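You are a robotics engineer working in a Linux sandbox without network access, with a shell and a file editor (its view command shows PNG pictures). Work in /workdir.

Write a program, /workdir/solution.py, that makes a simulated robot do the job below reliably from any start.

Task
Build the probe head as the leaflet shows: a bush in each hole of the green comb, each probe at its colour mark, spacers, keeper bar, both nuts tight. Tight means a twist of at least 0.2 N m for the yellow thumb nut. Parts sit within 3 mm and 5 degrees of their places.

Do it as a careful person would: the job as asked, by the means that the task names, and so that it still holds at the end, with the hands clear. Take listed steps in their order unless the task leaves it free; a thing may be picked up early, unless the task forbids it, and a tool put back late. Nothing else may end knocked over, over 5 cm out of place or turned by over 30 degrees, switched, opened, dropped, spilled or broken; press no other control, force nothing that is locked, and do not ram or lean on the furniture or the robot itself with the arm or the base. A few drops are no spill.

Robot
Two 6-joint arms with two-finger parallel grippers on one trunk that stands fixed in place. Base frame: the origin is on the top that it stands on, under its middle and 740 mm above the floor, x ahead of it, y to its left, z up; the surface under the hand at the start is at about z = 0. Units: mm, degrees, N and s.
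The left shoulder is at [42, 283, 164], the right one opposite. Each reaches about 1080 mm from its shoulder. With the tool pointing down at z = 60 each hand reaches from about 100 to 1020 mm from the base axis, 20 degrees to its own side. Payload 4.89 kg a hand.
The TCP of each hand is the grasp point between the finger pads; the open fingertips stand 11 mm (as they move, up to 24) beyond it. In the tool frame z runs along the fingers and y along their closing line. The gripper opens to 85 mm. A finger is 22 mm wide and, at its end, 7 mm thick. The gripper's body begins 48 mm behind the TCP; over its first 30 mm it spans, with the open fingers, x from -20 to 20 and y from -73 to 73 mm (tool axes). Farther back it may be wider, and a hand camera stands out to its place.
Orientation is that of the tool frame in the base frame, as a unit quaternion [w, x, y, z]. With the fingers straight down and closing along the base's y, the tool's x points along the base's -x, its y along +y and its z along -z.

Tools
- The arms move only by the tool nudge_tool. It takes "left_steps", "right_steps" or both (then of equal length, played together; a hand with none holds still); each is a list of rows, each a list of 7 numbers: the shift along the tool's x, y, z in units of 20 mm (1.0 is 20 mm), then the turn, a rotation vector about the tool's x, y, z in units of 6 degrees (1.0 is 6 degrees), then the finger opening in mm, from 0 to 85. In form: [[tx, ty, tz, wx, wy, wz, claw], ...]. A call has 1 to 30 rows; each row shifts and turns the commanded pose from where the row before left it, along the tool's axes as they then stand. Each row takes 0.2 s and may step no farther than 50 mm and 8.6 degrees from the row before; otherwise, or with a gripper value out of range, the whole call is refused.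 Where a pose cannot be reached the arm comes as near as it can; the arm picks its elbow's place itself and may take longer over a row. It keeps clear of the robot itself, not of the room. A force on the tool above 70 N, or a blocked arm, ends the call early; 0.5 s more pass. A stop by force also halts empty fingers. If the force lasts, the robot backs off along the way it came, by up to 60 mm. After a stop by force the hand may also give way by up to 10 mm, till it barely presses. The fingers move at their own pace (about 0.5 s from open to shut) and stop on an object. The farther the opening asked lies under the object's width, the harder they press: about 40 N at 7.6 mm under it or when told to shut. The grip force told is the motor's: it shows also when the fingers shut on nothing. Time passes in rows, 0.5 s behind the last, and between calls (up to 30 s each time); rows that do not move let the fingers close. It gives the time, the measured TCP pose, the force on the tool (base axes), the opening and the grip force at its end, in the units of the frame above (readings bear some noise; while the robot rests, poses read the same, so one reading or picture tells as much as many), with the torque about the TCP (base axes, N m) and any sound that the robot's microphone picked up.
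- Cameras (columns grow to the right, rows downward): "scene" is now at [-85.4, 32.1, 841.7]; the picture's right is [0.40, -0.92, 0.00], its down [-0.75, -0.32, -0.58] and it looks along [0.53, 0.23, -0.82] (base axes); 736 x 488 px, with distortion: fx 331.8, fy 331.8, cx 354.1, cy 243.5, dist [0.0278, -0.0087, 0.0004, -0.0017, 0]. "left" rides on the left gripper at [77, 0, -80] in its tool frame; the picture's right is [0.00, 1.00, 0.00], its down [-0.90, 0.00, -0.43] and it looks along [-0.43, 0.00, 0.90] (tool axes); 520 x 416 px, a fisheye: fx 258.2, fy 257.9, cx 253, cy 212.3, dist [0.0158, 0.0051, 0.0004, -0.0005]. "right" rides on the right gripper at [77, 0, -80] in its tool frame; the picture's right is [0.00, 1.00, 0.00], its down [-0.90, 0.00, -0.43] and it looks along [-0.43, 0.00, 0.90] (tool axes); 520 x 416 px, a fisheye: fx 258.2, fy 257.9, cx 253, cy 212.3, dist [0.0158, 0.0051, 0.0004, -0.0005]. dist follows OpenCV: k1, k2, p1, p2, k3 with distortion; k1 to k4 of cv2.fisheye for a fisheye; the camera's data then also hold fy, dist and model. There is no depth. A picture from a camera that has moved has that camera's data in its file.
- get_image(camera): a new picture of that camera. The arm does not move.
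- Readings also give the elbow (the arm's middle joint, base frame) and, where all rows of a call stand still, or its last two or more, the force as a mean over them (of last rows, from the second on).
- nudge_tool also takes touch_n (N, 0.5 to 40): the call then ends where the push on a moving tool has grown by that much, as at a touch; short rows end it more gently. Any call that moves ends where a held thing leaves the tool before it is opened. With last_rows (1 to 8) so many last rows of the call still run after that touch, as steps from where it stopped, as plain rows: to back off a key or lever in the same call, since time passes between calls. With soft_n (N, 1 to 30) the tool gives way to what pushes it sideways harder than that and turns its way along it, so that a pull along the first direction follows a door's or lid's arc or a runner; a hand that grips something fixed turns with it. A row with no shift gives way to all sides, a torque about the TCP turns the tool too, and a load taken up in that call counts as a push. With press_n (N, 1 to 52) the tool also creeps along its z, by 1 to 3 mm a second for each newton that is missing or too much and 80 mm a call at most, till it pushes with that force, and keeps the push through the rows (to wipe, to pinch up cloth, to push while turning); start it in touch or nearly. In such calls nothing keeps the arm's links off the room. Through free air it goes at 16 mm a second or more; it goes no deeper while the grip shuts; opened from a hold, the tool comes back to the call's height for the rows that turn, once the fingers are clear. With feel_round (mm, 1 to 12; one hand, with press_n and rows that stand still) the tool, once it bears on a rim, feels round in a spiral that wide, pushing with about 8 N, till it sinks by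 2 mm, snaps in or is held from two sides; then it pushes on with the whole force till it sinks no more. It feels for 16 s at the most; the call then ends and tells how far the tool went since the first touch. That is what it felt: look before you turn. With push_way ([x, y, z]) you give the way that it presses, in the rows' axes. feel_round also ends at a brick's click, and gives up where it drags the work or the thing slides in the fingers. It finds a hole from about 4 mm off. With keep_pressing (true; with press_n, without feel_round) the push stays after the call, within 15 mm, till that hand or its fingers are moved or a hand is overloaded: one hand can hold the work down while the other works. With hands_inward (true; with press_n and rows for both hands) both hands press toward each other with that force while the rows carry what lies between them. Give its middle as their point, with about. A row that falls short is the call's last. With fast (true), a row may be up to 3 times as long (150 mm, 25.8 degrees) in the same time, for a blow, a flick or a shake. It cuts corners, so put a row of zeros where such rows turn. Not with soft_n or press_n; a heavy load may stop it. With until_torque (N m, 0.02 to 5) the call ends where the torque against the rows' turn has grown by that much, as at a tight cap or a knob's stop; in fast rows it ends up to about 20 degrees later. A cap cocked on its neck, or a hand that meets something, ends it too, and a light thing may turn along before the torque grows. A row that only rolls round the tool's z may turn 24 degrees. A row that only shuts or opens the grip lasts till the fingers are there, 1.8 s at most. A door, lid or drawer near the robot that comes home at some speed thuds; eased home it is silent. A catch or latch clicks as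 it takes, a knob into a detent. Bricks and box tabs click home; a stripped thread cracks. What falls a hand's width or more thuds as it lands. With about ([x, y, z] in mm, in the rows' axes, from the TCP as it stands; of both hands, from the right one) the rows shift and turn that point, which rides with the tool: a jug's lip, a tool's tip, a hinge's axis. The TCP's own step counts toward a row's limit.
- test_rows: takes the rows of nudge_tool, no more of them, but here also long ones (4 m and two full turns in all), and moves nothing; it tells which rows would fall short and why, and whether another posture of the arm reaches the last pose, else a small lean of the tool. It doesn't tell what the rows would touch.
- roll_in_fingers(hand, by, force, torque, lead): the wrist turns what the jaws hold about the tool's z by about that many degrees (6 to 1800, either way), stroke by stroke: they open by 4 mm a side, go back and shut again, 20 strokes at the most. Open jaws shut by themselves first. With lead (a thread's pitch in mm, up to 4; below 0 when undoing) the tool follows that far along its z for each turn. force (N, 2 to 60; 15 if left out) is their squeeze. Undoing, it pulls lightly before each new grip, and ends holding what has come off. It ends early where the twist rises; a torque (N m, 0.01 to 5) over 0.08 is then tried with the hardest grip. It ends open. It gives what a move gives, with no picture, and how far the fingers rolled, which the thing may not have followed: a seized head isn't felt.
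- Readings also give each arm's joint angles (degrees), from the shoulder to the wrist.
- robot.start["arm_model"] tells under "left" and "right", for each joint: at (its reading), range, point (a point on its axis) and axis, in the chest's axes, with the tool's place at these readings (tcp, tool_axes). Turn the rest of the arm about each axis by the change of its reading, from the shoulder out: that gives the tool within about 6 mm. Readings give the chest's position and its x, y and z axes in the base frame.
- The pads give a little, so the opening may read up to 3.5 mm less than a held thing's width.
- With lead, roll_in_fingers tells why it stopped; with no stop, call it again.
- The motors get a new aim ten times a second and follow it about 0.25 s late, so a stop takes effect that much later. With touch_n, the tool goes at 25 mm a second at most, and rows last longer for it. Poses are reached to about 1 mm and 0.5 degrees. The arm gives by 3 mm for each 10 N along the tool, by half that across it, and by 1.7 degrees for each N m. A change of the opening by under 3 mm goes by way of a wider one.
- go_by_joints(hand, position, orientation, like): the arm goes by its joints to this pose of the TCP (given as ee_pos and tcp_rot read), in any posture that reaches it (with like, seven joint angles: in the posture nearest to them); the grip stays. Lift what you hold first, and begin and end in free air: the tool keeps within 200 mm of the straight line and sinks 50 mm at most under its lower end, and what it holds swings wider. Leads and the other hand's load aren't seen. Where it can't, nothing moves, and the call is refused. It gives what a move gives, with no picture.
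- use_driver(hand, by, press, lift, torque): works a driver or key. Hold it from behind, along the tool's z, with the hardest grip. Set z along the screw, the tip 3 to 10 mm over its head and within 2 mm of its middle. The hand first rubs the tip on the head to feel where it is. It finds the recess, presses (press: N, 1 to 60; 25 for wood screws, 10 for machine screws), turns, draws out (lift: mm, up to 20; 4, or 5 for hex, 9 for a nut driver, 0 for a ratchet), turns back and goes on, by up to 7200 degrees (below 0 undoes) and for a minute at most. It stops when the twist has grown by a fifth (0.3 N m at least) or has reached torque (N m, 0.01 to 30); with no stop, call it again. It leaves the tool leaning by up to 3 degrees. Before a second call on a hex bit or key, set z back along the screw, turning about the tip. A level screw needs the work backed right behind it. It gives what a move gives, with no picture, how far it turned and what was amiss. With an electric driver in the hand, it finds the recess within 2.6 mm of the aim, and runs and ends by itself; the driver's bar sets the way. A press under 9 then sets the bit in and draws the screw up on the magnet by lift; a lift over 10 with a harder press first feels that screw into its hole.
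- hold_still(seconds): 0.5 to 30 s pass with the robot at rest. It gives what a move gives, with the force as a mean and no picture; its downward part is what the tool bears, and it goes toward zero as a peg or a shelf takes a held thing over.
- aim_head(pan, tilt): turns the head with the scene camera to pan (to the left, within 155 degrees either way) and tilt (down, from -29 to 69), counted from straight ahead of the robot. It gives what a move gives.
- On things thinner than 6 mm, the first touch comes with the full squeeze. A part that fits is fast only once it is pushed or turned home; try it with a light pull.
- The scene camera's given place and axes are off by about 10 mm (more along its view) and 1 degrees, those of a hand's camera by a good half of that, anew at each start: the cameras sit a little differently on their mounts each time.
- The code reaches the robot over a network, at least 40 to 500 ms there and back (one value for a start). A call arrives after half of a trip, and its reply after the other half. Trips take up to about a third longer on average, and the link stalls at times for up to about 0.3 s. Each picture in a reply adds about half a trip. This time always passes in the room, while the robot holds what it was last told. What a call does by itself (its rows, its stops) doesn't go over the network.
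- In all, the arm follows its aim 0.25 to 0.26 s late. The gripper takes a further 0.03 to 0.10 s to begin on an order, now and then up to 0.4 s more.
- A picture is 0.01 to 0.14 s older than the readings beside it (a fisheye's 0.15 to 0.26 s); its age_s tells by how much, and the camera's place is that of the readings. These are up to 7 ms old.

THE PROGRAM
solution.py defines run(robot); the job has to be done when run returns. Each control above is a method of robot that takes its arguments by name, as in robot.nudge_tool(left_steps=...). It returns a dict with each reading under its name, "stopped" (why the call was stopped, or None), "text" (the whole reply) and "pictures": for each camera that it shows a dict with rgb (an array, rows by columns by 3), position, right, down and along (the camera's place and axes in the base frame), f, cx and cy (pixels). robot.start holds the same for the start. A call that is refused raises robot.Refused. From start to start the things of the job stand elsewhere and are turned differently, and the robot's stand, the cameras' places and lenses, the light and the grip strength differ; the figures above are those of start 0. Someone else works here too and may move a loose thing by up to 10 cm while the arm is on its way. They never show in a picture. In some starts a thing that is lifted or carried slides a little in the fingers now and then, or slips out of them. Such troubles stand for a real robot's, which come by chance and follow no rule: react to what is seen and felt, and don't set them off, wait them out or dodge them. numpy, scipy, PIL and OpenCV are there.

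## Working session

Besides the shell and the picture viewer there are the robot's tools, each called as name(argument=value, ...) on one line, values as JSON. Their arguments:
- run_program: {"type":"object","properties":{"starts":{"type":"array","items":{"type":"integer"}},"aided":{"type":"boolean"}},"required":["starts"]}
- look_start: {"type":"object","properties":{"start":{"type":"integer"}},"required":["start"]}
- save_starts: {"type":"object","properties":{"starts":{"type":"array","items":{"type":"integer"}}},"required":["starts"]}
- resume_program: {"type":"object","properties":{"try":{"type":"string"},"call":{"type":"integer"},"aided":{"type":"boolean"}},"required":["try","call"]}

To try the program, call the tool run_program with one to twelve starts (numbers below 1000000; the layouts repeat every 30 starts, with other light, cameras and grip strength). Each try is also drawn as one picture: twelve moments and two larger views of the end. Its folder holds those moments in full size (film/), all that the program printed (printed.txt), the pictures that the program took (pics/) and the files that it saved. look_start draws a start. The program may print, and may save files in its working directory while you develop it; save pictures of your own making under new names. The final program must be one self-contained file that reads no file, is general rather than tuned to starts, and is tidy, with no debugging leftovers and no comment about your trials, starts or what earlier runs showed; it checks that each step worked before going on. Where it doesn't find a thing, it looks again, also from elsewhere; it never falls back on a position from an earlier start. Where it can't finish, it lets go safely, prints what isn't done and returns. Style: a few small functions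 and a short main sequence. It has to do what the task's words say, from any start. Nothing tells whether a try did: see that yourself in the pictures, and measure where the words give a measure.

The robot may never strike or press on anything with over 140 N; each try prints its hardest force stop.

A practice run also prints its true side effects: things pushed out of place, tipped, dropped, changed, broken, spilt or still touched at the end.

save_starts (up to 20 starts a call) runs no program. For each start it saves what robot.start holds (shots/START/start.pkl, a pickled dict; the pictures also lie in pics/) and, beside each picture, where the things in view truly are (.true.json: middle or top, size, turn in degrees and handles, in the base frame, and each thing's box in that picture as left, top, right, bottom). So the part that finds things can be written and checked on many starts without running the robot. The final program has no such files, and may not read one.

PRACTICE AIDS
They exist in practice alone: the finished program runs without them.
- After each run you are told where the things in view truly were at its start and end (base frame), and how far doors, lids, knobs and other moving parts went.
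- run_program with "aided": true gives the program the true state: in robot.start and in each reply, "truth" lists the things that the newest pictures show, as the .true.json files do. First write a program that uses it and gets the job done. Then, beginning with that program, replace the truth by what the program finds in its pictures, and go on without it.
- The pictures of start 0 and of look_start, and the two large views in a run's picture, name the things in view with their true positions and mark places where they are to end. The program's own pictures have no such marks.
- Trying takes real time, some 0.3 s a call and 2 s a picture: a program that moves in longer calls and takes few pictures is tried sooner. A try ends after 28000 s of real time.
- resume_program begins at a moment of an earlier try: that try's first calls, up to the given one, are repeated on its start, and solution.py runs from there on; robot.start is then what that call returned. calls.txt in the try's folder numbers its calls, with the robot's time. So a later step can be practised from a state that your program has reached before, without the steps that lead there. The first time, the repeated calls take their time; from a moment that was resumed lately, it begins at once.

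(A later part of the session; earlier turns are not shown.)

```bash
cd /workdir; cat dev/p4_arm.py
```

```text
# ---------------------------------------------------------------- arms

TRAVEL_HEIGHT = 185
SHOULDER_HEIGHT, UPPER_ARM, FOREARM = 164, 425, 392


class Arm:
    """Moves one hand from its measured pose along arcs round its own base."""

    def __init__(self, robot, name):
        self.robot, self.name, self.side = robot, name, 1 if name == "left" else -1
        self.base = np.array(robot.start["arm_model"][name]["point"][0][:2], float)
        self.mount, self.level, self.grey = np.eye(4), 0, None
        self.opening, self.held, self.parked = 85, None, False
        self.read(robot.start)

    def read(self, reply):
        w, x, y, z = reply[self.name + "_tcp_rot"]
        turn = Rotation.from_quat((x, y, z, w)).as_rotvec(degrees=True)
        self.pose = raised(frame(reply[self.name + "_ee_pos"], turn), self.level)
        self.width, self.load = reply[self.name + "_grip_width"], -reply[self.name + "_force"][2]
        if self.held and self.width < 3:
            name, self.held = self.held.kind.name, None
            raise Mishap(f"the {name} slipped out of the fingers")
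        return reply

    @property
    def foot(self):
        """Height of the held part's foot."""
        return (self.pose @ self.held.pose)[2, 3]

    def reach(self, point):
        return norm(point[..., :2] - self.base, axis=-1)

    def heading(self, point):
        """Direction of the arm's plane when its wrist is over this point."""
        return bearing(point[:2] - self.base) + self.side * np.degrees(np.arcsin(min(1, 134 / self.reach(point))))

    def joints(self, tool):
        """The middles of the wrist's three housings and of the elbow, the last joint's angle, and the wrist's fold."""
        centre = tool[:3, 3] - 242 * tool[:3, 2]
        ahead, across = (np.append(along(self.heading(centre) + turn), 0) for turn in (0, 90))
        out = unit(np.cross(tool[:3, 2], across))
        knuckle, shoulder = centre - 100 * out, np.append(self.base, SHOULDER_HEIGHT)
        span = (knuckle - shoulder) @ ahead, (knuckle - shoulder)[2]
        bend = np.arccos(np.clip((UPPER_ARM ** 2 + norm(span) ** 2 - FOREARM ** 2) / (2 * UPPER_ARM * norm(span)), -1, 1))
        elbow = shoulder + UPPER_ARM * along(bearing(span) + np.degrees(bend)) @ (ahead, (0, 0, 1))
        housings = np.array([centre, knuckle - 40 * out, knuckle + self.side * 127 * across, elbow])
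        return housings, bearing(-out @ tool[:3, :2]), np.degrees(np.arcsin(tool[:3, 2] @ across))

    def shoulder(self, tool):
        return Thing(SHOULDER, flat(*self.base, self.heading(self.joints(tool)[0][0]) - 90 * self.side))

    def effort(self, tool):
        """How awkward the pose is for the arm; infinite if it is plainly beyond it."""
        housings, roll, fold = self.joints(tool)
        radius, stretch = self.reach(housings[0]), norm(housings[2] - (*self.base, SHOULDER_HEIGHT))
        if abs(roll) > 165 or abs(fold) > (50 if self.held else 45) or radius < 215 or stretch > UPPER_ARM + FOREARM - 5:
            return np.inf
        return np.abs(attitude(tool)[1:]).sum() + abs(roll) / 10 + max(0, 280 - radius, stretch - 760, 3 * abs(fold) - 90) / 3

    def leg(self, start, end, lift, radii):
        """Stops from start to end: up by the lift, across at a distance from the base between the radii, and down."""
        def way_up(pose):
            lifted, radius = raised(pose, np.clip(TRAVEL_HEIGHT - pose[2, 3], 0, lift)), self.reach(pose[:3, 3])
            shifted = frame((*unit(pose[:2, 3] - self.base) * (np.clip(radius, *radii) - radius), 0)) @ lifted
            return [lifted, shifted, raised(shifted, max(TRAVEL_HEIGHT, start[2, 3], end[2, 3]) - shifted[2, 3])]

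        return [*way_up(start), *way_up(end)[::-1], end]

    def path(self, stops, pace=45):
        """Poses, one for each row, that lead from stop to stop without winding the wrist past its end."""
        def polar(tool):
            yaw, *tilt = attitude(tool)
            heading = self.heading(self.joints(tool)[0][0])
            return np.array([self.reach(tool[:3, 3]), bearing(tool[:2, 3] - self.base), tool[2, 3],
                             heading + wrap(yaw - heading), *tilt])

        poses = [stops[0]]
        for a, b in itertools.pairwise(map(polar, stops)):
            length = norm(((b - a)[0], np.radians((b - a)[1]) * max(a[0], b[0]), (b - a)[2]))
            count = int(max(length / pace, norm((b - a)[3:]) / 7.5) + 0.999)
            for radius, angle, z, *turn in np.linspace(a, b, count + 1)[1:]:
                poses.append(tool_pose((*(self.base + radius * along(angle)), z), *turn))
        return poses

    def rows(self, poses):
        steps = [inv(a) @ b for a, b in itertools.pairwise(poses)]
        return [np.r_[s[:3, 3] / 20, Rotation.from_matrix(s[:3, :3]).as_rotvec(degrees=True) / 6,
                      self.opening].tolist() for s in steps]

    def rest(self, count):
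        return [[0, 0, 0, 0, 0, 0, self.opening]] * count

    def can_follow(self, poses):
        poses = [poses[i] for i in np.unique(np.linspace(0, len(poses) - 1, 31).round().astype(int))]
        return "fall short" not in self.robot.test_rows(**{self.name + "_steps": self.rows(poses)})["text"]

    def play(self, rows, **options):
        """Runs the rows; tells whether they all ran in full."""
        self.parked = False
        for index in range(0, len(rows), 30):
            reply = self.read(self.robot.nudge_tool(**{self.name + "_steps": rows[index:index + 30]}, **options))
            if reply["stopped"] or "out of reach" in reply["text"]:
                return False
        return True

    def move(self, *targets, pace=None):
        pace = pace or (25 if self.held else 45)
        if not self.play(self.rows(self.path([self.pose, *targets], pace)) + self.rest(2)):
            raise Mishap(f"the {self.name} hand was stopped on its way")

    def feel(self, target, pace, force=4):
        """Moves gently; tells whether it got there without a touch."""
        return self.play(self.rows(self.path([self.pose, target], pace)) + self.rest(1), touch_n=force)

    def lower(self, height, pace, force):
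        """Brings the held part's foot down to this height; tells whether it got there without a touch."""
        return self.foot < height or self.feel(raised(self.pose, height - self.foot), pace, force)

    def feel_round(self):
        """Searches for the hole that the held part has just missed; tells whether it was felt."""
        reply = self.read(self.robot.nudge_tool(**{self.name + "_steps": self.rest(5)}, press_n=7, feel_round=4,
                                                push_way=(-self.pose[2, :3]).tolist()))
        return "sank" in (reply["stopped"] or "")

    def grip(self, opening):
        self.opening = min(85.0, opening)
        self.held = None if opening else self.held
        self.play(self.rest(1))

    def look(self):
        view = View(self.robot.get_image(camera=self.name)["pictures"][self.name], self)
        self.pose = view.tool
        return view
```

```bash
cd /workdir; cat dev/p5_bench.py
```

```text
# ---------------------------------------------------------------- the bench, and ways to hold its parts

WITHIN_REACH = ((0, -480), (520, 480))
SIDES = {"left": ((-150, 330), (150, 790)), "right": ((-340, -230), (80, 190))}
WIDER_SIDES = {"left": ((-450, 180), (150, 880)), "right": ((-450, -300), (90, 400))}
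WHOLE_BENCH = ((-450, -300), (150, 880))
FLOORS = (0, 8, 16, 26, 38, 55)
ROOM = 13


def inside(point, area):
    return (point[:2] > area[0]).all() and (point[:2] < area[1]).all()


def camera_over(arm, point, height, turn=0):
    """Tool poses that put the camera straight over the point."""
    heading = arm.heading(point) + turn
    tools = [tool_pose((*point[:2], height), heading + yaw, pitch) @ frame(-CAMERA[:3, 3])
             for yaw in (0, 40, -40, 80, -80) for pitch in (-7, -30)]
    return sorted(tools, key=lambda tool: arm.effort(tool) + abs(wrap(attitude(tool)[0] - heading)) / 3)


def pinch(pitch, depth, width=0, inward=11):
    """The point of the pads (tool frame) that is depth above the fingers' lowest corner and well inside them."""
    sin, cos = abs(np.sin(np.radians(pitch))), np.cos(np.radians(pitch))
    inward = min(inward, depth / (2 * sin + 1e-9))
    return np.array([np.sign(pitch) * (11 - inward), 0, fingertip(width) - (depth - inward * sin) / cos])


class Grasp:
    """A way to hold a part: the fingers, turned so, close on a point of it, which lies at the pinch of the pads."""

    def __init__(self, part, point, width, turn, pinch, room=ROOM, cost=0):
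        self.part, self.width, self.opening, self.cost = part, width, min(85, width + room), cost
        self.tool = tool_pose((part.pose @ (*point, 1))[:3], *turn) @ frame(-pinch)

    def follow(self, part):
        self.part, self.tool = part, part.pose @ inv(self.part.pose) @ self.tool

    def held(self, tool):
        """The part in the tool frame, once the fingers have closed on it at this pose."""
        pose = inv(tool) @ self.part.pose
        if abs(pose[1, 2]) < 0.5:
            pose = frame(pose[:3, 3] * (1, 0, 1), (0, bearing((pose[2, 2], pose[0, 2])), 0))
        return Thing(self.part.kind.shape, pose, self.part.kind)


def yaws_across(part):
    """The yaws at which the fingers close square to a round part's axis."""
    axis = part.pose[:3, 2]
    return [yaw for yaw in bearing(axis) + np.arange(0, 360, 15) if abs(axis[:2] @ along(yaw + 90)) < 0.1]


def firm_grasps(part):
    """Grasps that keep the part true and its foot free."""
    kind, upward, pitches = part.kind, part.pose[2, 2], range(-60, 41, 10)
    if kind is BAR:
        return [Grasp(part, (x, 0, kind.grip), kind.width, (bearing(part.pose[:, 0]) + turn, pitch), pinch(pitch, 3.4),
                      cost=0.7 * abs(x)) for x in (0, -36, 36, -72, 72) for turn in (0, 180) for pitch in range(-30, 31, 10)]
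    if upward < -0.7 and kind.shank:
        width, turned = (kind.width, 0) if kind is NUT else (kind.foot_width, 90)
        return [Grasp(part, (0, 0, 8), width, (yaw, pitch), pinch(pitch - turned, 6))
                for yaw in yaws_across(part) for pitch in (30, 40)]
    ends = [part] if kind.shank or upward > 0.7 else [part, part.at(part.pose @ frame((0, 0, kind.length), (0, 180, 0)))]
    depth = min(7, kind.grip - kind.shank - 2 if upward > 0.7 else kind.width / 2 - 3)
    return [Grasp(end, (0, 0, kind.grip), kind.width, (yaw, pitch), pinch(pitch, depth))
            for end in ends for yaw in yaws_across(part) for pitch in pitches]


def tight_grasps(part):
    """Grasps that only serve to get a part out of a tight spot: shallow, at the pads' edge, leaning, or from end to end."""
    kind, axis = part.kind, part.pose[:3, 2]
    if kind is BAR:
        holds = [((x, 0, 6), kind.width, bearing(part.pose[:, 0]) + np.array([0, 180]), [0]) for x in range(-108, 109, 36)]
    elif abs(axis[2]) < 0.4:
        holds = [((x, 0, kind.grip), kind.width, yaws_across(part), (0, -15, 15)) for x in (0, -4.5)]
        holds.append(((0, 0, kind.length / 2), kind.length, bearing(axis) + np.array([90, -90]), [0]))
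    elif axis[2] < 0 and kind.shank > 9:
        holds = [((0, 0, 6), kind.foot_width, yaws_across(part), [0])]
    else:
        holds = [((0, 0, kind.grip), kind.width, yaws_across(part), [0])]
    return [Grasp(part, point, width, (yaw, pitch, lean), pinch(pitch, depth, width, inward),
                  ROOM if width > kind.width else 8, abs(point[0]) * (0.3 if kind is BAR else 12) - 12 * depth - 3 * inward)
            for point, width, yaws, leans in holds for yaw in yaws for pitch in (-45, -30, -15, -2, 2, 15, 30)
            for lean in leans for depth in (5.5, 4, 2.5) for inward in (11, 6, 2.5)]


class Bench:
    """What has been seen on the bench."""

    def __init__(self):
        self.comb, self.racks, self.parts, self.tried_tools = None, {}, [], []

    @property
    def things(self):
        return [thing for thing in (self.comb, MAST, *self.racks.values(), *self.parts) if thing]

    def area(self, corners):
        """An area whose corners are given from the probe rack."""
        return self.racks[PROBE_RACK].pose[:2, 3] + corners

    def area_round(self, spot):
        corner, far_corner = self.area(WHOLE_BENCH)
        return np.clip(spot[:2], corner + (190, 170), far_corner - (190, 170)) + ((-190, -170), (190, 170))

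    def elbow_room(self, arm, tool):
        """How far the arm's joints stay from the bench and from everything on it."""
        housings = arm.joints(tool)[0]
        return min(housings[:, 2].min() - 8, *(thing.gap(housings).min() for thing in self.things))

    def is_clear(self, arm, tool, opening):
        """Whether the arm reaches this pose and keeps off everything there; a plan has to leave more room than a move."""
        hand = apply(raised(tool, 2), hand_skin(round(opening)))
        room, low = 2 if arm.held else 3.4, hand[hand[:, 2] < 110]
        if hand[:, 2].min() < room or arm.effort(tool) == np.inf or self.elbow_room(arm, tool) < 50 + 4 * room:
            return False
        if any(thing.gap(hand if thing.shape in (PROBE_RACK, MAST.shape) else low).min(initial=99) < room for thing in self.things):
            return False
        shoulder, studs = arm.shoulder(tool), self.comb and apply(self.comb.pose, np.array([(x, 0, 160) for x in STUDS]))
        return not self.comb or shoulder.gap(studs).min() > min(3 * room, arm.shoulder(arm.pose).gap(studs).min() - 2)

    def is_free(self, arm, start, stops, opening, held):
        """Whether the way through the stops is clear; its first poses may still be in the tight spot where it starts."""
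        has_left, least_room = False, min(55, self.elbow_room(arm, start) - 3)
        for index, tool in enumerate(arm.path(stops)):
            load = apply(tool, held.skin(20)) if held else None
            if held and arm.shoulder(tool).gap(load).min() < (3 if arm.held else 10):
                return False
            is_clear = self.is_clear(arm, tool, opening) and not (held and min(thing.gap(load).min() for thing in self.things) < 5)
            if not is_clear and (index > 3 or has_left or self.elbow_room(arm, tool) < least_room):
                return False
            has_left = is_clear
        return has_left

    def route(self, arm, stops, opening=85, held=None):
        """Targets that take the arm to each stop in turn, to the last one with the held part; None if there is no way."""
        targets = [arm.pose]
        for stop in stops:
            legs = (arm.leg(targets[-1], stop, lift, radii) for lift in (TRAVEL_HEIGHT, 60, 35)
                    for radii in ((0, 999), (0, 780), (0, 480), (440, 999), (440, 440), (0, 360)))
            leg = first(legs, lambda leg: self.is_free(arm, targets[-1], leg[:-1], opening, held if stop is stops[-1] else None))
            if leg is None or not arm.can_follow(arm.path(targets + leg)):
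                return None
            targets += leg
        return targets[1:]

    def route_to_any(self, arm, tools):
        """The route to the first of the poses that the hand can get to as it is, or None."""
        opening = arm.opening or arm.width
        return first((self.route(arm, [tool], opening, arm.held) for tool in tools if self.is_clear(arm, tool, opening)), bool)

    def placings(self, arm, held, goal, opening, seating):
        """Clear tool poses that bring the held part to the goal, turned any way round, best first."""
        def cost(turn):
            lie = (tools[turn] @ held.pose)[:2, 2] @ along(arm.heading(goal[:3, 3]))
            return arm.effort(tools[turn]) + 40 * seating * abs(along(turn)[1]) + 25 * lie

        goal = min(goal, goal @ flat(0, 0, 180), key=lambda pose: (pose @ inv(held.pose))[2, 2])
        pivot, tool = frame((goal @ (0, 0, held.kind.length / 2, 1))[:3]), goal @ inv(held.pose)
        tools = {turn: pivot @ flat(0, 0, turn) @ inv(pivot) @ tool for turn in range(0, 360, 180 if held.kind is BAR else 15)}
        low, high = (-71, 45) if not seating else (-3, 3) if held.kind is NUT else (-71, 25)
        slack = 12 if arm.held else 0
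        if tool[2, 2] < 0 and abs(tool[2, 1]) < 0.4 and low - slack < attitude(tool)[1] < high + slack:
            short = goal[2, 3] + seating * held.kind.shank + 2 - apply(tool, hand_skin(round(opening)))[:, 2].min()
            for turn in sorted(tools, key=cost):
                if self.is_clear(arm, raised(tools[turn], np.clip(short, 0, 10 if seating else 5)), opening):
                    yield tools[turn]

    def carrying_grasp(self, arm, grasps, goals, seating):
        """The easiest of the grasps by which the arm can take the part to one of the goals, and that goal; or None."""
        def cost(grasp):
            tries = sum(norm((grasp.tool - tool)[:3] / (1, 1, 1, 20)) < 0.5 for tool in self.tried_tools)
            return arm.effort(grasp.tool) + grasp.cost + 25 * tries

        tests = 0
        for grasp in sorted(grasps, key=cost):
            if tests > 30:
                return None
            if self.is_clear(arm, grasp.tool, grasp.opening):
                held = grasp.held(grasp.tool)
                ways = ((goal, tool) for goal in goals
                        for tool in itertools.islice(self.placings(arm, held, goal, grasp.opening, seating), 2))
                for goal, tool in itertools.islice(ways, 3):
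                    tests += 1
                    if self.route(arm, [grasp.tool, tool], grasp.opening, held):
                        return grasp, goal

    def plan(self, arm, part, seat, may_move):
        """A grasp and where to take the part with it: to its seat, or else to an open place, more upright if that can be."""
        grasps, rests = firm_grasps(part), part.kind.rests
        as_it_is = min(rests, key=lambda rest: abs(rest[2, 2] - part.pose[2, 2]))
        plan = self.carrying_grasp(arm, grasps, [seat], True) if part.is_upright or part.kind is not NUT else None
        if may_move:
            for rest in [rest for rest in rests if 0.5 < rest[2, 2] - as_it_is[2, 2] < 1.5] + [as_it_is]:
                plan = plan or self.carrying_grasp(arm, grasps, self.open_places(arm, part, rest), False)
            plan = plan or self.carrying_grasp(arm, tight_grasps(part), self.open_places(arm, part, as_it_is), False)
        return plan

    def open_places(self, arm, part, rest):
        """A few poses on the open bench for a part that is to rest in this way."""
        def room(points):
            return np.min([thing.gap(points) for thing in self.things], axis=0)

        spots = np.array([(x, y, 4) for x in range(110, 470, 20) for y in range(-400, 720, 20)], float)
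        spots = spots[np.abs(arm.reach(spots) - 520) < 120]
        spots = spots[np.argsort(norm(spots - part.middle, axis=1) - 8 * room(spots).clip(None, 75))[:90:3]]
        poses = (flat(x, y, yaw) @ rest for x, y, _ in spots for yaw in range(0, 180, 30 if part.kind is BAR else 180))
        return list(itertools.islice((pose for pose in poses if room(apply(pose, part.kind.shape.skin(15))).min() > 15), 6))

    def suits(self, pose, left, right, slack=0):
        """Whether both arms can work on a comb at this pose."""
        line = apply(pose, np.array([(x, 0, 0) for x in STUDS + HOLES]))
        return min(left.reach(line[:2]).min() - 250, left.reach(line[2:]).min() - 275, line[:, 0].min() - 90,
                   right.reach(line).min() - 280, 870 - right.reach(line).max()) > -slack

    def comb_places(self, left, right):
        """Poses that suit both arms and that the comb can be carried to, nearest first."""
        skin, start = COMB.skin(15), self.comb.pose
        moves = np.array(list(itertools.product(range(-160, 161, 10), range(-160, 161, 10), range(-60, 61, 10))))

        def moved(move):
            return flat(*move[:2]) @ start @ flat(0, 0, move[2])

        def gap(pose, things):
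            return min((thing.gap(apply(pose, skin)).min() for thing in things), default=99)

        for elbow_room in (35, 15):
            for move in moves[np.argsort(norm(moves[:, :2], axis=1) + 1.5 * np.abs(moves[:, 2]))]:
                if (self.suits(moved(move), left, right, -5) and gap(moved(move), self.racks.values()) > 12
                        and gap(moved(move), self.parts) > elbow_room
                        and all(gap(raised(moved(move * share), 12), self.things[1:]) > 3 for share in (0.25, 0.5, 0.75))):
                    yield moved(move)
```

```bash
cd /workdir; cat dev/p6_job.py
```

```text
# ---------------------------------------------------------------- the job

THREAD_LEAD, NUT_TORQUE = 1.25, 0.35


def is_home(part):
    """Whether a part on the comb is all the way down."""
    return (part.skin(20)[:, 2] - part.shape.skin(20)[:, 2]).max() < part.kind.seat + 3


class Job:
    """The steps of the work; one arm works at a time while the other is parked."""

    def __init__(self, robot):
        self.robot, self.bench = robot, Bench()
        self.left, self.right = Arm(robot, "left"), Arm(robot, "right")
        self.arm, self.origin, self.spot, self.sweeps = self.right, None, None, []
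        self.built, self.tight, self.tried, self.has_surveyed = [], [], [], []

    def go(self, tools, over=TRAVEL_HEIGHT):
        """Moves over the first of the poses that the hand can get to and gives that pose; a mishap if there is none."""
        arm = self.arm
        for tool in itertools.islice(tools, 20):
            if targets := self.bench.route(arm, [tool], arm.opening or arm.width, arm.held):
                arm.move(*targets[:-2], raised(tool, min(over, targets[-2][2, 3] - tool[2, 3])))
                return tool
        raise Mishap(f"the {arm.name} hand finds no clear way")

    def draw_back(self, by):
        """Lifts the hand off its work, as far as the arm reaches and its elbow has room."""
        arm = self.arm
        tools = [raised(arm.pose, lift) for lift in np.linspace(np.clip(TRAVEL_HEIGHT - arm.pose[2, 3], 0, by), 0, 9)]
        tool = max(tools, key=lambda tool: min(45, self.bench.elbow_room(arm, tool)))
        arm.play(arm.rows(arm.path([arm.pose, tool], 12)) + arm.rest(2))

    def view_from(self, tools):
        """A picture from the first of the poses that can be reached, in a list; none if there is no such pose."""
        arm = self.arm
        if not arm.held and arm.opening < 85:
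            self.draw_back(60)
            arm.opening = 85
        targets = self.bench.route_to_any(arm, tools)
        if not targets:
            return []
        arm.move(*targets)
        view = arm.look()
        return [view.mask(arm.held.at(view.tool @ arm.held.pose)) if arm.held else view]

    def view_over(self, point, turn=0, heights=(190,)):
        """A picture with the fingers close over a point, in a list."""
        return self.view_from(tool_pose((*point[:2], z), self.arm.heading(point) + turn + more, pitch)
                              for z in heights for pitch in (0, -20) for more in (0, 30, -30))

    def parking_route(self, arm):
        places = ((560, 152), (430, 110), (400, 65)) if arm is self.left else ((360, 3), (350, 12), (400, 20))
        points = [arm.base + radius * along(angle) for radius, angle in places]
        return self.bench.route_to_any(arm, [tool_pose((*point, 310), arm.heading(point)) for point in points])

    def park(self, arm):
        if not arm.parked:
            targets = self.parking_route(arm)
            if not targets:
                raise Mishap(f"the {arm.name} arm cannot get out of the way")
            arm.move(*targets)
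            arm.parked = True

    def use(self, arm):
        """Parks the other arm, and measures this one's camera against the comb if that is still to do."""
        self.park(self.left if arm is self.right else self.right)
        self.arm, views = arm, []
        for spread in (0, 20, -20) if arm.grey is None else ():
            x, y = self.bench.comb.pose[:2, 3]
            for turn, pitch in ((-70, 0), (-25, 15), (0, -35), (30, -10), (70, 0)):
                yaw = arm.heading(np.array([x, y])) + turn + spread
                views += self.view_from(tool_pose((x, y, 165), yaw + more, pitch * share)
                                        for share in (1, 0.5, -1) for more in (0, 25, -25))
            comb = calibrate(arm, self.bench.comb, views)
            if comb:
                arm.grey = np.median(np.vstack([view.image[view.open == 1] for view in views]), axis=0)
                self.bench.comb, self.comb_views = comb, views
                return
            self.find_comb(views[-5:])
        if arm.grey is None:
            raise GiveUp(f"the {arm.name} camera cannot make out the comb")

    def find_comb(self, views):
        """Brings the comb's pose up to date from the views; tells whether they show it."""
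        old = self.bench.comb
        comb = follow(old, views, LEVEL, square(5)) if old and views else None
        if views and not (comb and comb.score > 0.3):
            comb = find_flat(old.shape if old else COMB, views, WITHIN_REACH)
            if comb and old and comb.pose[:, 0] @ old.pose[:, 0] < 0:
                comb = fit(comb.at(comb.pose @ flat(0, 0, 180)), views, LEVEL)
        self.bench.comb = comb or old
        return bool(comb)

    def overview(self):
        """First, rough sight of the comb and the probe rack, and the choice of the arm that starts."""
        bench = self.bench
        for x, y, yaw in ((330, 20, 100), (320, -140, 20), (300, 80, 60), (260, -20, 130), (250, -220, 40), (340, -60, -30)):
            views = self.view_from(tool_pose((x, y, z), yaw, 10) for z in (280, 240))
            if views and not bench.comb:
                self.find_comb(views)
            if views and not bench.racks and (rack := find_flat(PROBE_RACK, views, WITHIN_REACH)):
                bench.racks[PROBE_RACK] = rack
            if bench.comb and bench.racks:
                break
        else:
            raise GiveUp(f"the {'probe rack' if bench.comb else 'comb'} is nowhere to be seen")
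        self.park(self.right)
        over_comb = tool_pose((*bench.comb.pose[:2, 3], 165), self.left.heading(bench.comb.pose[:3, 3]))
        self.use(self.left if bench.route(self.left, [over_comb]) or not self.parking_route(self.left) else self.right)

    def read_leaflet(self):
        """The parts and their places along the comb in the leaflet's order, each probe at the mark of its colour."""
        comb = self.bench.comb
        for pose in (comb.pose, comb.pose @ flat(0, 0, 180)):
            red = [colour(apply(pose, border(x, MARK_Y, COMB_TOP, 4, 2.5)[:, :3]), self.comb_views)[0] > 0.25 for x in HOLES]
            if sum(red) == 3:
                self.bench.comb = fit(comb.at(pose), self.comb_views, LEVEL)
                wrong = [(BLACK_PROBE if is_red else RED_PROBE, x) for is_red, x in zip(red, HOLES)]
                return [(kind, x) for kind in PLACES for x in PLACES[kind] if (kind, x) not in wrong]
        raise GiveUp("the colour marks cannot be read")

    def survey(self, area, kinds, floors=FLOORS[:2], turn=0):
        """Looks an area over for parts of these kinds that rest at these heights."""
        bench, views = self.bench, []
        corner, size = np.array(area[0]), np.subtract(area[1], area[0])
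        columns, rows = ((np.arange(count) + 0.5) / count for count in np.ceil(size / (200, 175)))
        for index, row in enumerate(rows[::self.arm.side]):
            for column in columns[::1 if index % 2 else -1]:
                views += self.view_from(camera_over(self.arm, corner + size * (column, row), 285, turn))
        if not views:
            return
        self.find_comb(views)
        for shape in RACKED:
            if shape not in bench.racks or inside(bench.racks[shape].middle, area):
                rack = find_flat(shape, views, area)
                bench.racks.update({shape: rack} if rack else {})
        seated = [kind.seated(rack.pose @ flat(x, y, 0, shape.solids[0, 3] - kind.shank))
                  for shape, rack in bench.racks.items() for kind in RACKED[shape] for x, y in SOCKETS]
        bench.parts = [part for part in bench.parts if not (part.kind in kinds and inside(part.middle, area))]
        if BAR in kinds and (bar := find_bar(views, area)):
            bench.parts = [bar] + [part for part in bench.parts if part.kind is not BAR]
        fixtures = [thing for thing in bench.things if thing.kind in (None, BAR)]
        found = find_parts(Survey(views, *area), seated, kinds, fixtures, floors)
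        bench.parts += [part for part in found if inside(part.middle, area) and stands_apart(part, bench.parts)]

    def make_room(self):
        """Carries the comb a little way if it stands too near an arm's base to be worked on."""
        bench, arm = self.bench, self.arm
        for _ in range(5):
            if bench.suits(bench.comb.pose, self.left, self.right, 8):
                return
            self.survey(bench.comb.pose[:2, 3] + ((-170, -260), (230, 260)), (BUSH, SPACER, NUT, BAR))
            start = bench.comb.pose
            tools = sorted((tool_pose((*start[:2, 3], 64), bearing(start[:, 0]) + turn, pitch) for turn in (0, 180)
                            for pitch in (0, -15, -30)), key=arm.effort)
            ways = ((tool, goal @ inv(start) @ tool) for goal in bench.comb_places(self.left, self.right) for tool in tools)
            way = first(ways, lambda way: bench.is_clear(arm, way[0], 66) and bench.route(arm, way, 66), 60)
            if way:
                self.carry_comb(*way)

    def carry_comb(self, tool, goal):
        arm, comb = self.arm, self.bench.comb
        arm.opening = 66
        self.go([tool], 50)
        if not self.find_comb([arm.look()]) or norm((self.bench.comb.pose - comb.pose)[:3, 3]) > 5:
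            return
        if arm.feel(tool, 5, 6):
            arm.grip(0)
            if 40 < arm.width < 47:
                arm.move(raised(tool, 16), pace=4)
                if arm.play(arm.rows(arm.path([arm.pose, raised(goal, arm.pose[2, 3] - tool[2, 3])], 10))):
                    arm.feel(raised(goal, 2), 3, 15)
                while arm.load > 8 and arm.pose[2, 3] > tool[2, 3] - 6:
                    arm.move(raised(arm.pose, -3), pace=1)
                self.bench.comb = comb.at(flat(*arm.pose[:2, 3], bearing((arm.pose @ inv(tool) @ comb.pose)[:, 0])))
            arm.grip(66)
        self.draw_back(100)
        self.find_comb([arm.look()])

    def look_closely(self, part, views):
        """The part as the views show it now; a mishap if it is not there."""
        seen = fit_loose(part, views, square(10))
        if not is_real(seen, views):
            raise Mishap(f"the {part.kind.name} is not where it was seen")
        return seen

    def pick(self, grasp):
        arm, name = self.arm, grasp.part.kind.name
        self.bench.tried_tools.append(grasp.tool)
        arm.opening = grasp.opening
        self.go([grasp.tool], 40)
        views = [arm.look()]
        grasp.follow(self.look_closely(grasp.part, views))
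        if norm((grasp.tool - arm.pose)[:2, 3]) > 1.5:
            arm.move(raised(grasp.tool, 30))
        if not arm.feel(grasp.tool, 5) and arm.pose[2, 3] > grasp.tool[2, 3] + 1.5:
            raise Mishap(f"the fingers met something beside the {name}")
        grasp.follow(self.look_closely(grasp.part, views + [arm.look()]))
        if norm((grasp.tool - arm.pose)[:3, 3]) > 0.6:
            arm.feel(grasp.tool, 2)
        held, self.origin = grasp.held(arm.pose), grasp.part.pose
        arm.grip(0)
        if not 0.85 * grasp.width - 1 < arm.width < grasp.width + 2.5:
            arm.grip(grasp.opening)
            raise Mishap(f"the fingers did not close on the {name}")
        arm.held = held
        self.draw_back(held.kind.shank + 10)

    def look_at_held(self):
        """Brings the held part's pose up to date; gives the view."""
        arm, view = self.arm, self.arm.look()
        held = follow_held(arm.held.at(view.tool @ arm.held.pose), view)
        arm.held = held.at(inv(view.tool) @ held.pose, held.score)
        return view.mask(held)

    def put_down(self, goals):
        """Sets the held part down at the first of the goals that it can be brought to."""
        bench, arm, part = self.bench, self.arm, self.arm.held
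        goal = self.go(tool for goal in goals
                       for tool in itertools.islice(bench.placings(arm, part, goal, arm.width + 8, False), 4)) @ part.pose
        self.look_at_held()
        if arm.feel(raised(goal @ inv(arm.held.pose), 4), 6):
            arm.feel(raised(arm.pose, -8), 1, 2)
        arm.grip(arm.width + ROOM)
        self.draw_back(30)
        bench.parts.append(part.at(goal, 0.9))

    def put_away(self):
        """Frees the hand; a probe, which cannot stand, goes back to where it came from if it can."""
        part = self.arm.held.at(self.arm.pose @ self.arm.held.pose)
        places = [pose for rest in part.kind.rests for pose in self.bench.open_places(self.arm, part, rest)]
        self.put_down([self.origin] + places if part.kind.shape is PROBE else places + [self.origin])

    def arms_tried(self, part):
        return [arm for arm, place in self.tried if norm(part.middle - place) < 8]

    def best_bet(self, kind, arms):
        """The most promising part of a kind and the arm to take it, after the measure of that promise; or None."""
        def promise(part, arm):
            tries = len(self.arms_tried(part)) + self.arms_tried(part).count(arm)
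            is_in_the_way = self.bench.comb.gap(part.middle[None])[0] < 15 and part.middle[2] > COMB_TOP
            return part.score - kind.least_score + 0.3 * is_in_the_way - 0.05 * tries - 0.04 * arms.index(arm)

        bets = [(promise(part, arm), part, arm) for part in self.bench.parts if part.kind is kind
                for arm in arms if arm.reach(part.middle) < 950]
        return max(bets, key=lambda bet: bet[0], default=None)

    def start_with(self, arm):
        """Gets an arm ready; the first time, it looks over its own side of the bench."""
        self.use(arm)
        if arm not in self.has_surveyed:
            in_front = self.bench.area(SIDES[arm.name]).clip((0, -np.inf))
            self.survey(in_front, (BUSH, BAR) if arm is self.left else (SPACER, NUT))
            self.has_surveyed.append(arm)

    def find(self, kind):
        """Settles on a part and an arm; looks round the spot of a mishap first, and all over while no part is promising."""
        arms = (self.left, self.right) if kind in (BUSH, BAR) else (self.right, self.left)
        if self.spot is not None:
            area, self.spot = self.bench.area_round(self.spot), None
            self.survey(area, (kind,), FLOORS)
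        if arms[0] not in self.has_surveyed:
            self.start_with(arms[0])
        while not ((bet := self.best_bet(kind, arms)) and bet[0] > -0.06) and self.sweeps:
            turn, index = self.sweeps.pop(0)
            self.start_with(arms[index])
            self.survey(self.bench.area(WIDER_SIDES[self.arm.name]), (kind,), FLOORS, turn)
        if not bet:
            raise GiveUp(f"no {kind.name} is in sight")
        self.start_with(bet[2])
        return bet[1]

    def examine(self, part):
        """The part after a second look from near by, if its way of resting is in doubt."""
        if part.kind is NUT:
            views = self.view_over(part.middle, 0, part.middle[2] + (60, 90, 120))
            return self.look_closely(fit_any_way(part, views), views) if views else part
        views = [] if part.is_upright else self.view_from(camera_over(self.arm, part.middle, 200))
        return self.look_closely(part, views) if views else part

    def fetch(self, part, seat):
        """Takes a part up in a grip that will do for its seat; where there is none, puts it down better instead."""
        bench, arm = self.bench, self.arm
        bench.parts = [other for other in bench.parts if other is not part]
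        self.tried.append((arm, part.middle))
        part = self.examine(part)
        may_move = self.arms_tried(part).count(arm) > 1 or not part.is_upright
        grasp, goal = bench.plan(arm, part, seat, may_move) or (None, None)
        if not grasp:
            bench.parts.append(part)
            raise Mishap(f"the {arm.name} hand cannot get at the {part.kind.name}")
        self.pick(grasp)
        if goal is not seat:
            self.put_down([goal])

    def aim(self, seat, height):
        """Steers the held part's foot by sight to this height, over its seat (given in the comb's frame)."""
        arm = self.arm
        for _ in range(6):
            if not self.find_comb([self.look_at_held()]) and not self.find_comb(self.view_over(self.bench.comb.middle)):
                raise Mishap("the comb is not where it was seen")
            tool = raised(self.bench.comb.pose @ seat, height - seat[2, 3]) @ inv(arm.held.pose)
            error = apply(tool, arm.held.skin(20)) - apply(arm.pose, arm.held.skin(20))
            miss, drop = norm(error[:, :2], axis=1).max(), abs(error[:, 2].mean())
            if miss > 4:
                self.go([tool])
            elif (miss > 0.3 or drop > 3) and not arm.feel(tool, 4) and arm.foot > height + 3:
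                self.draw_back(15)
                raise Mishap(f"something is in the way of the {arm.held.kind.name}")
            if miss < 1 and drop < 3:
                return

    def insert(self, x):
        """Brings the held part into or onto its seat and lets go of it."""
        bench, arm, kind = self.bench, self.arm, self.arm.held.kind
        tool = self.go(bench.placings(arm, arm.held, bench.comb.pose @ flat(x, 0, 0, kind.seat), arm.width + ROOM, True))
        seat = flat(x, 0, bearing((inv(bench.comb.pose) @ tool @ arm.held.pose)[:, 0]), kind.seat)
        self.aim(seat, kind.mouth + 5)
        if kind is NUT and abs(arm.held.pose[0, 2]) > 0.12:
            raise Mishap("the nut has turned in the fingers")
        if not self.sink(kind):
            self.draw_back(kind.mouth + 10 - arm.foot)
            raise Mishap(f"the {kind.name} did not go in")
        if kind is NUT:
            self.screw_down(x, arm.foot - kind.seat)
        arm.grip(arm.width + ROOM if arm.held else arm.opening)

    def sink(self, kind):
        """Lowers the held part from over its seat, feeling round if it catches; tells whether it can be let go."""
        arm, deep_enough = self.arm, kind.mouth - 14
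        if arm.lower(kind.mouth - 6, 1.5, 3):
            arm.lower(kind.seat + 0.3, 4, 5)
        if arm.foot > deep_enough:
            is_caught = arm.feel_round()
            if kind is NUT:
                return is_caught and kind.seat - 2 < arm.foot < kind.mouth + 1.5
            arm.lower(kind.seat + 0.3, 4, 5)
        return arm.foot < deep_enough

    def screw_down(self, x, height):
        """Turns the nut between the fingers, which stands this high over its seat, until it is tight."""
        arm = self.arm
        arm.held, arm.opening, lowest = None, NUT.width + ROOM, arm.pose[2, 3] - height - 2
        for _ in range(4):
            turn = np.clip(360 * (arm.pose[2, 3] - lowest) / THREAD_LEAD, 90, 1800)
            reply = arm.read(self.robot.roll_in_fingers(hand=arm.name, by=turn, lead=THREAD_LEAD, torque=NUT_TORQUE))
            if reply["stopped"]:
                self.tight += [x] * ("rose to the torque" in reply["stopped"])
                return

    def screw_again(self, x, height):
        """Goes back to a nut on its stud that is not home and tight; one that has jammed is first turned back."""
        arm, nut = self.arm, self.bench.comb.pose @ flat(x, 0, 0, NUT.seat + height)
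        tool = tool_pose(nut[:3, 3], arm.heading(nut[:3, 3])) @ frame((0, 0, -NUT.grip - pinch(0, 6)[2]))
        arm.opening = NUT.width + ROOM
        self.go([tool], 20)
        if not arm.feel(tool, 4):
            raise Mishap("the fingers met something beside the nut")
        if x in self.tight:
            self.tight.remove(x)
            arm.read(self.robot.roll_in_fingers(hand=arm.name, by=-540, lead=-THREAD_LEAD, force=40))
        self.screw_down(x, height + arm.pose[2, 3] - tool[2, 3])

    def inspect(self, kind, x):
        """Draws the hand back and gives the part of this kind that shows at the place x; None if there is none."""
        arm, views, rises = self.arm, [], np.outer(np.arange(-2, kind.mouth - kind.seat + 2, 0.5), (0, 0, 1))
        self.draw_back(35)
        for turn in (None, 70, -70):
            seat = self.bench.comb.pose @ flat(x, 0, 0, kind.seat)
            if turn:
                views += self.view_over(seat[:3, 3], turn)
            elif norm((arm.pose - seat)[:2, 3]) < 80:
                views.append(arm.look())
            if views and self.find_comb(views):
                seat, tilts = self.bench.comb.pose @ flat(x, 0, 0, kind.seat), (0, -4, 4) if kind is BAR else (0,)
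                part = follow(kind.seated(seat), views, (0.5, 0.5, 1, 0.3, 0.3, 0), rises, np.outer(tilts, (0, 1, 0)), seat)
                is_there = part.score > kind.least_score and has_its_colours(part, views)
                if is_there and (is_home(part) or turn == -70):
                    return part

    def add(self, kind, x):
        """Fits one part of this kind at the place x along the comb, looking afresh after each mishap."""
        bench, misses, is_empty = self.bench, 0, True
        self.spot, self.sweeps = None, list(itertools.product((0, 50, -50), (0, 1)))
        for _ in range(20):
            try:
                if self.arm.held and misses > 1:
                    self.put_away()
                there = None if self.arm.held or is_empty else self.inspect(kind, x)
                if there and is_home(there) and (kind is not NUT or x in self.tight):
                    self.built.append((kind, x))
                    bench.comb.shape = bench.comb.shape.plus(kind.head, x, kind.seat)
                    return
                seat = bench.comb.pose @ flat(x, 0, 0, kind.seat)
                if there and kind is NUT:
                    self.screw_again(x, there.pose[2, 3] - kind.seat)
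                elif not self.arm.held:
                    misses = 0
                    self.fetch(there or self.find(kind), seat)
                is_empty = not (there or self.arm.held)
                if self.arm.held:
                    self.spot = seat[:2, 3]
                    self.insert(x)
            except Mishap as mishap:
                print(f"Trying again: {mishap}.")
                self.spot, misses, is_empty = self.arm.pose[:2, 3], misses + 1, False
        raise GiveUp(f"the {kind.name} could not be fitted")

    def leave(self):
        """Sets down what is still held and draws both hands clear."""
        arm = self.arm
        with contextlib.suppress(Mishap, self.robot.Refused):
            if arm.held:
                self.put_away()
        with contextlib.suppress(Mishap, self.robot.Refused):
            if arm.held:
                arm.lower(0, 4, 3)
                arm.grip(arm.width + ROOM)
        for arm in (self.arm, self.left, self.right):
            with contextlib.suppress(Mishap, self.robot.Refused):
                self.park(arm)


def run(robot):
    job, steps = Job(robot), []
    try:
        job.overview()
        steps = job.read_leaflet()
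        job.make_room()
        for kind, x in steps:
            job.add(kind, x)
        print("The probe head is built.")
    except (GiveUp, Mishap, robot.Refused) as trouble:
        missing = ", ".join(kind.name for kind, _ in steps[len(job.built):]) or "all parts"
        print(f"Not done: {trouble}. Still to be fitted: {missing}.")
    job.leave()
```

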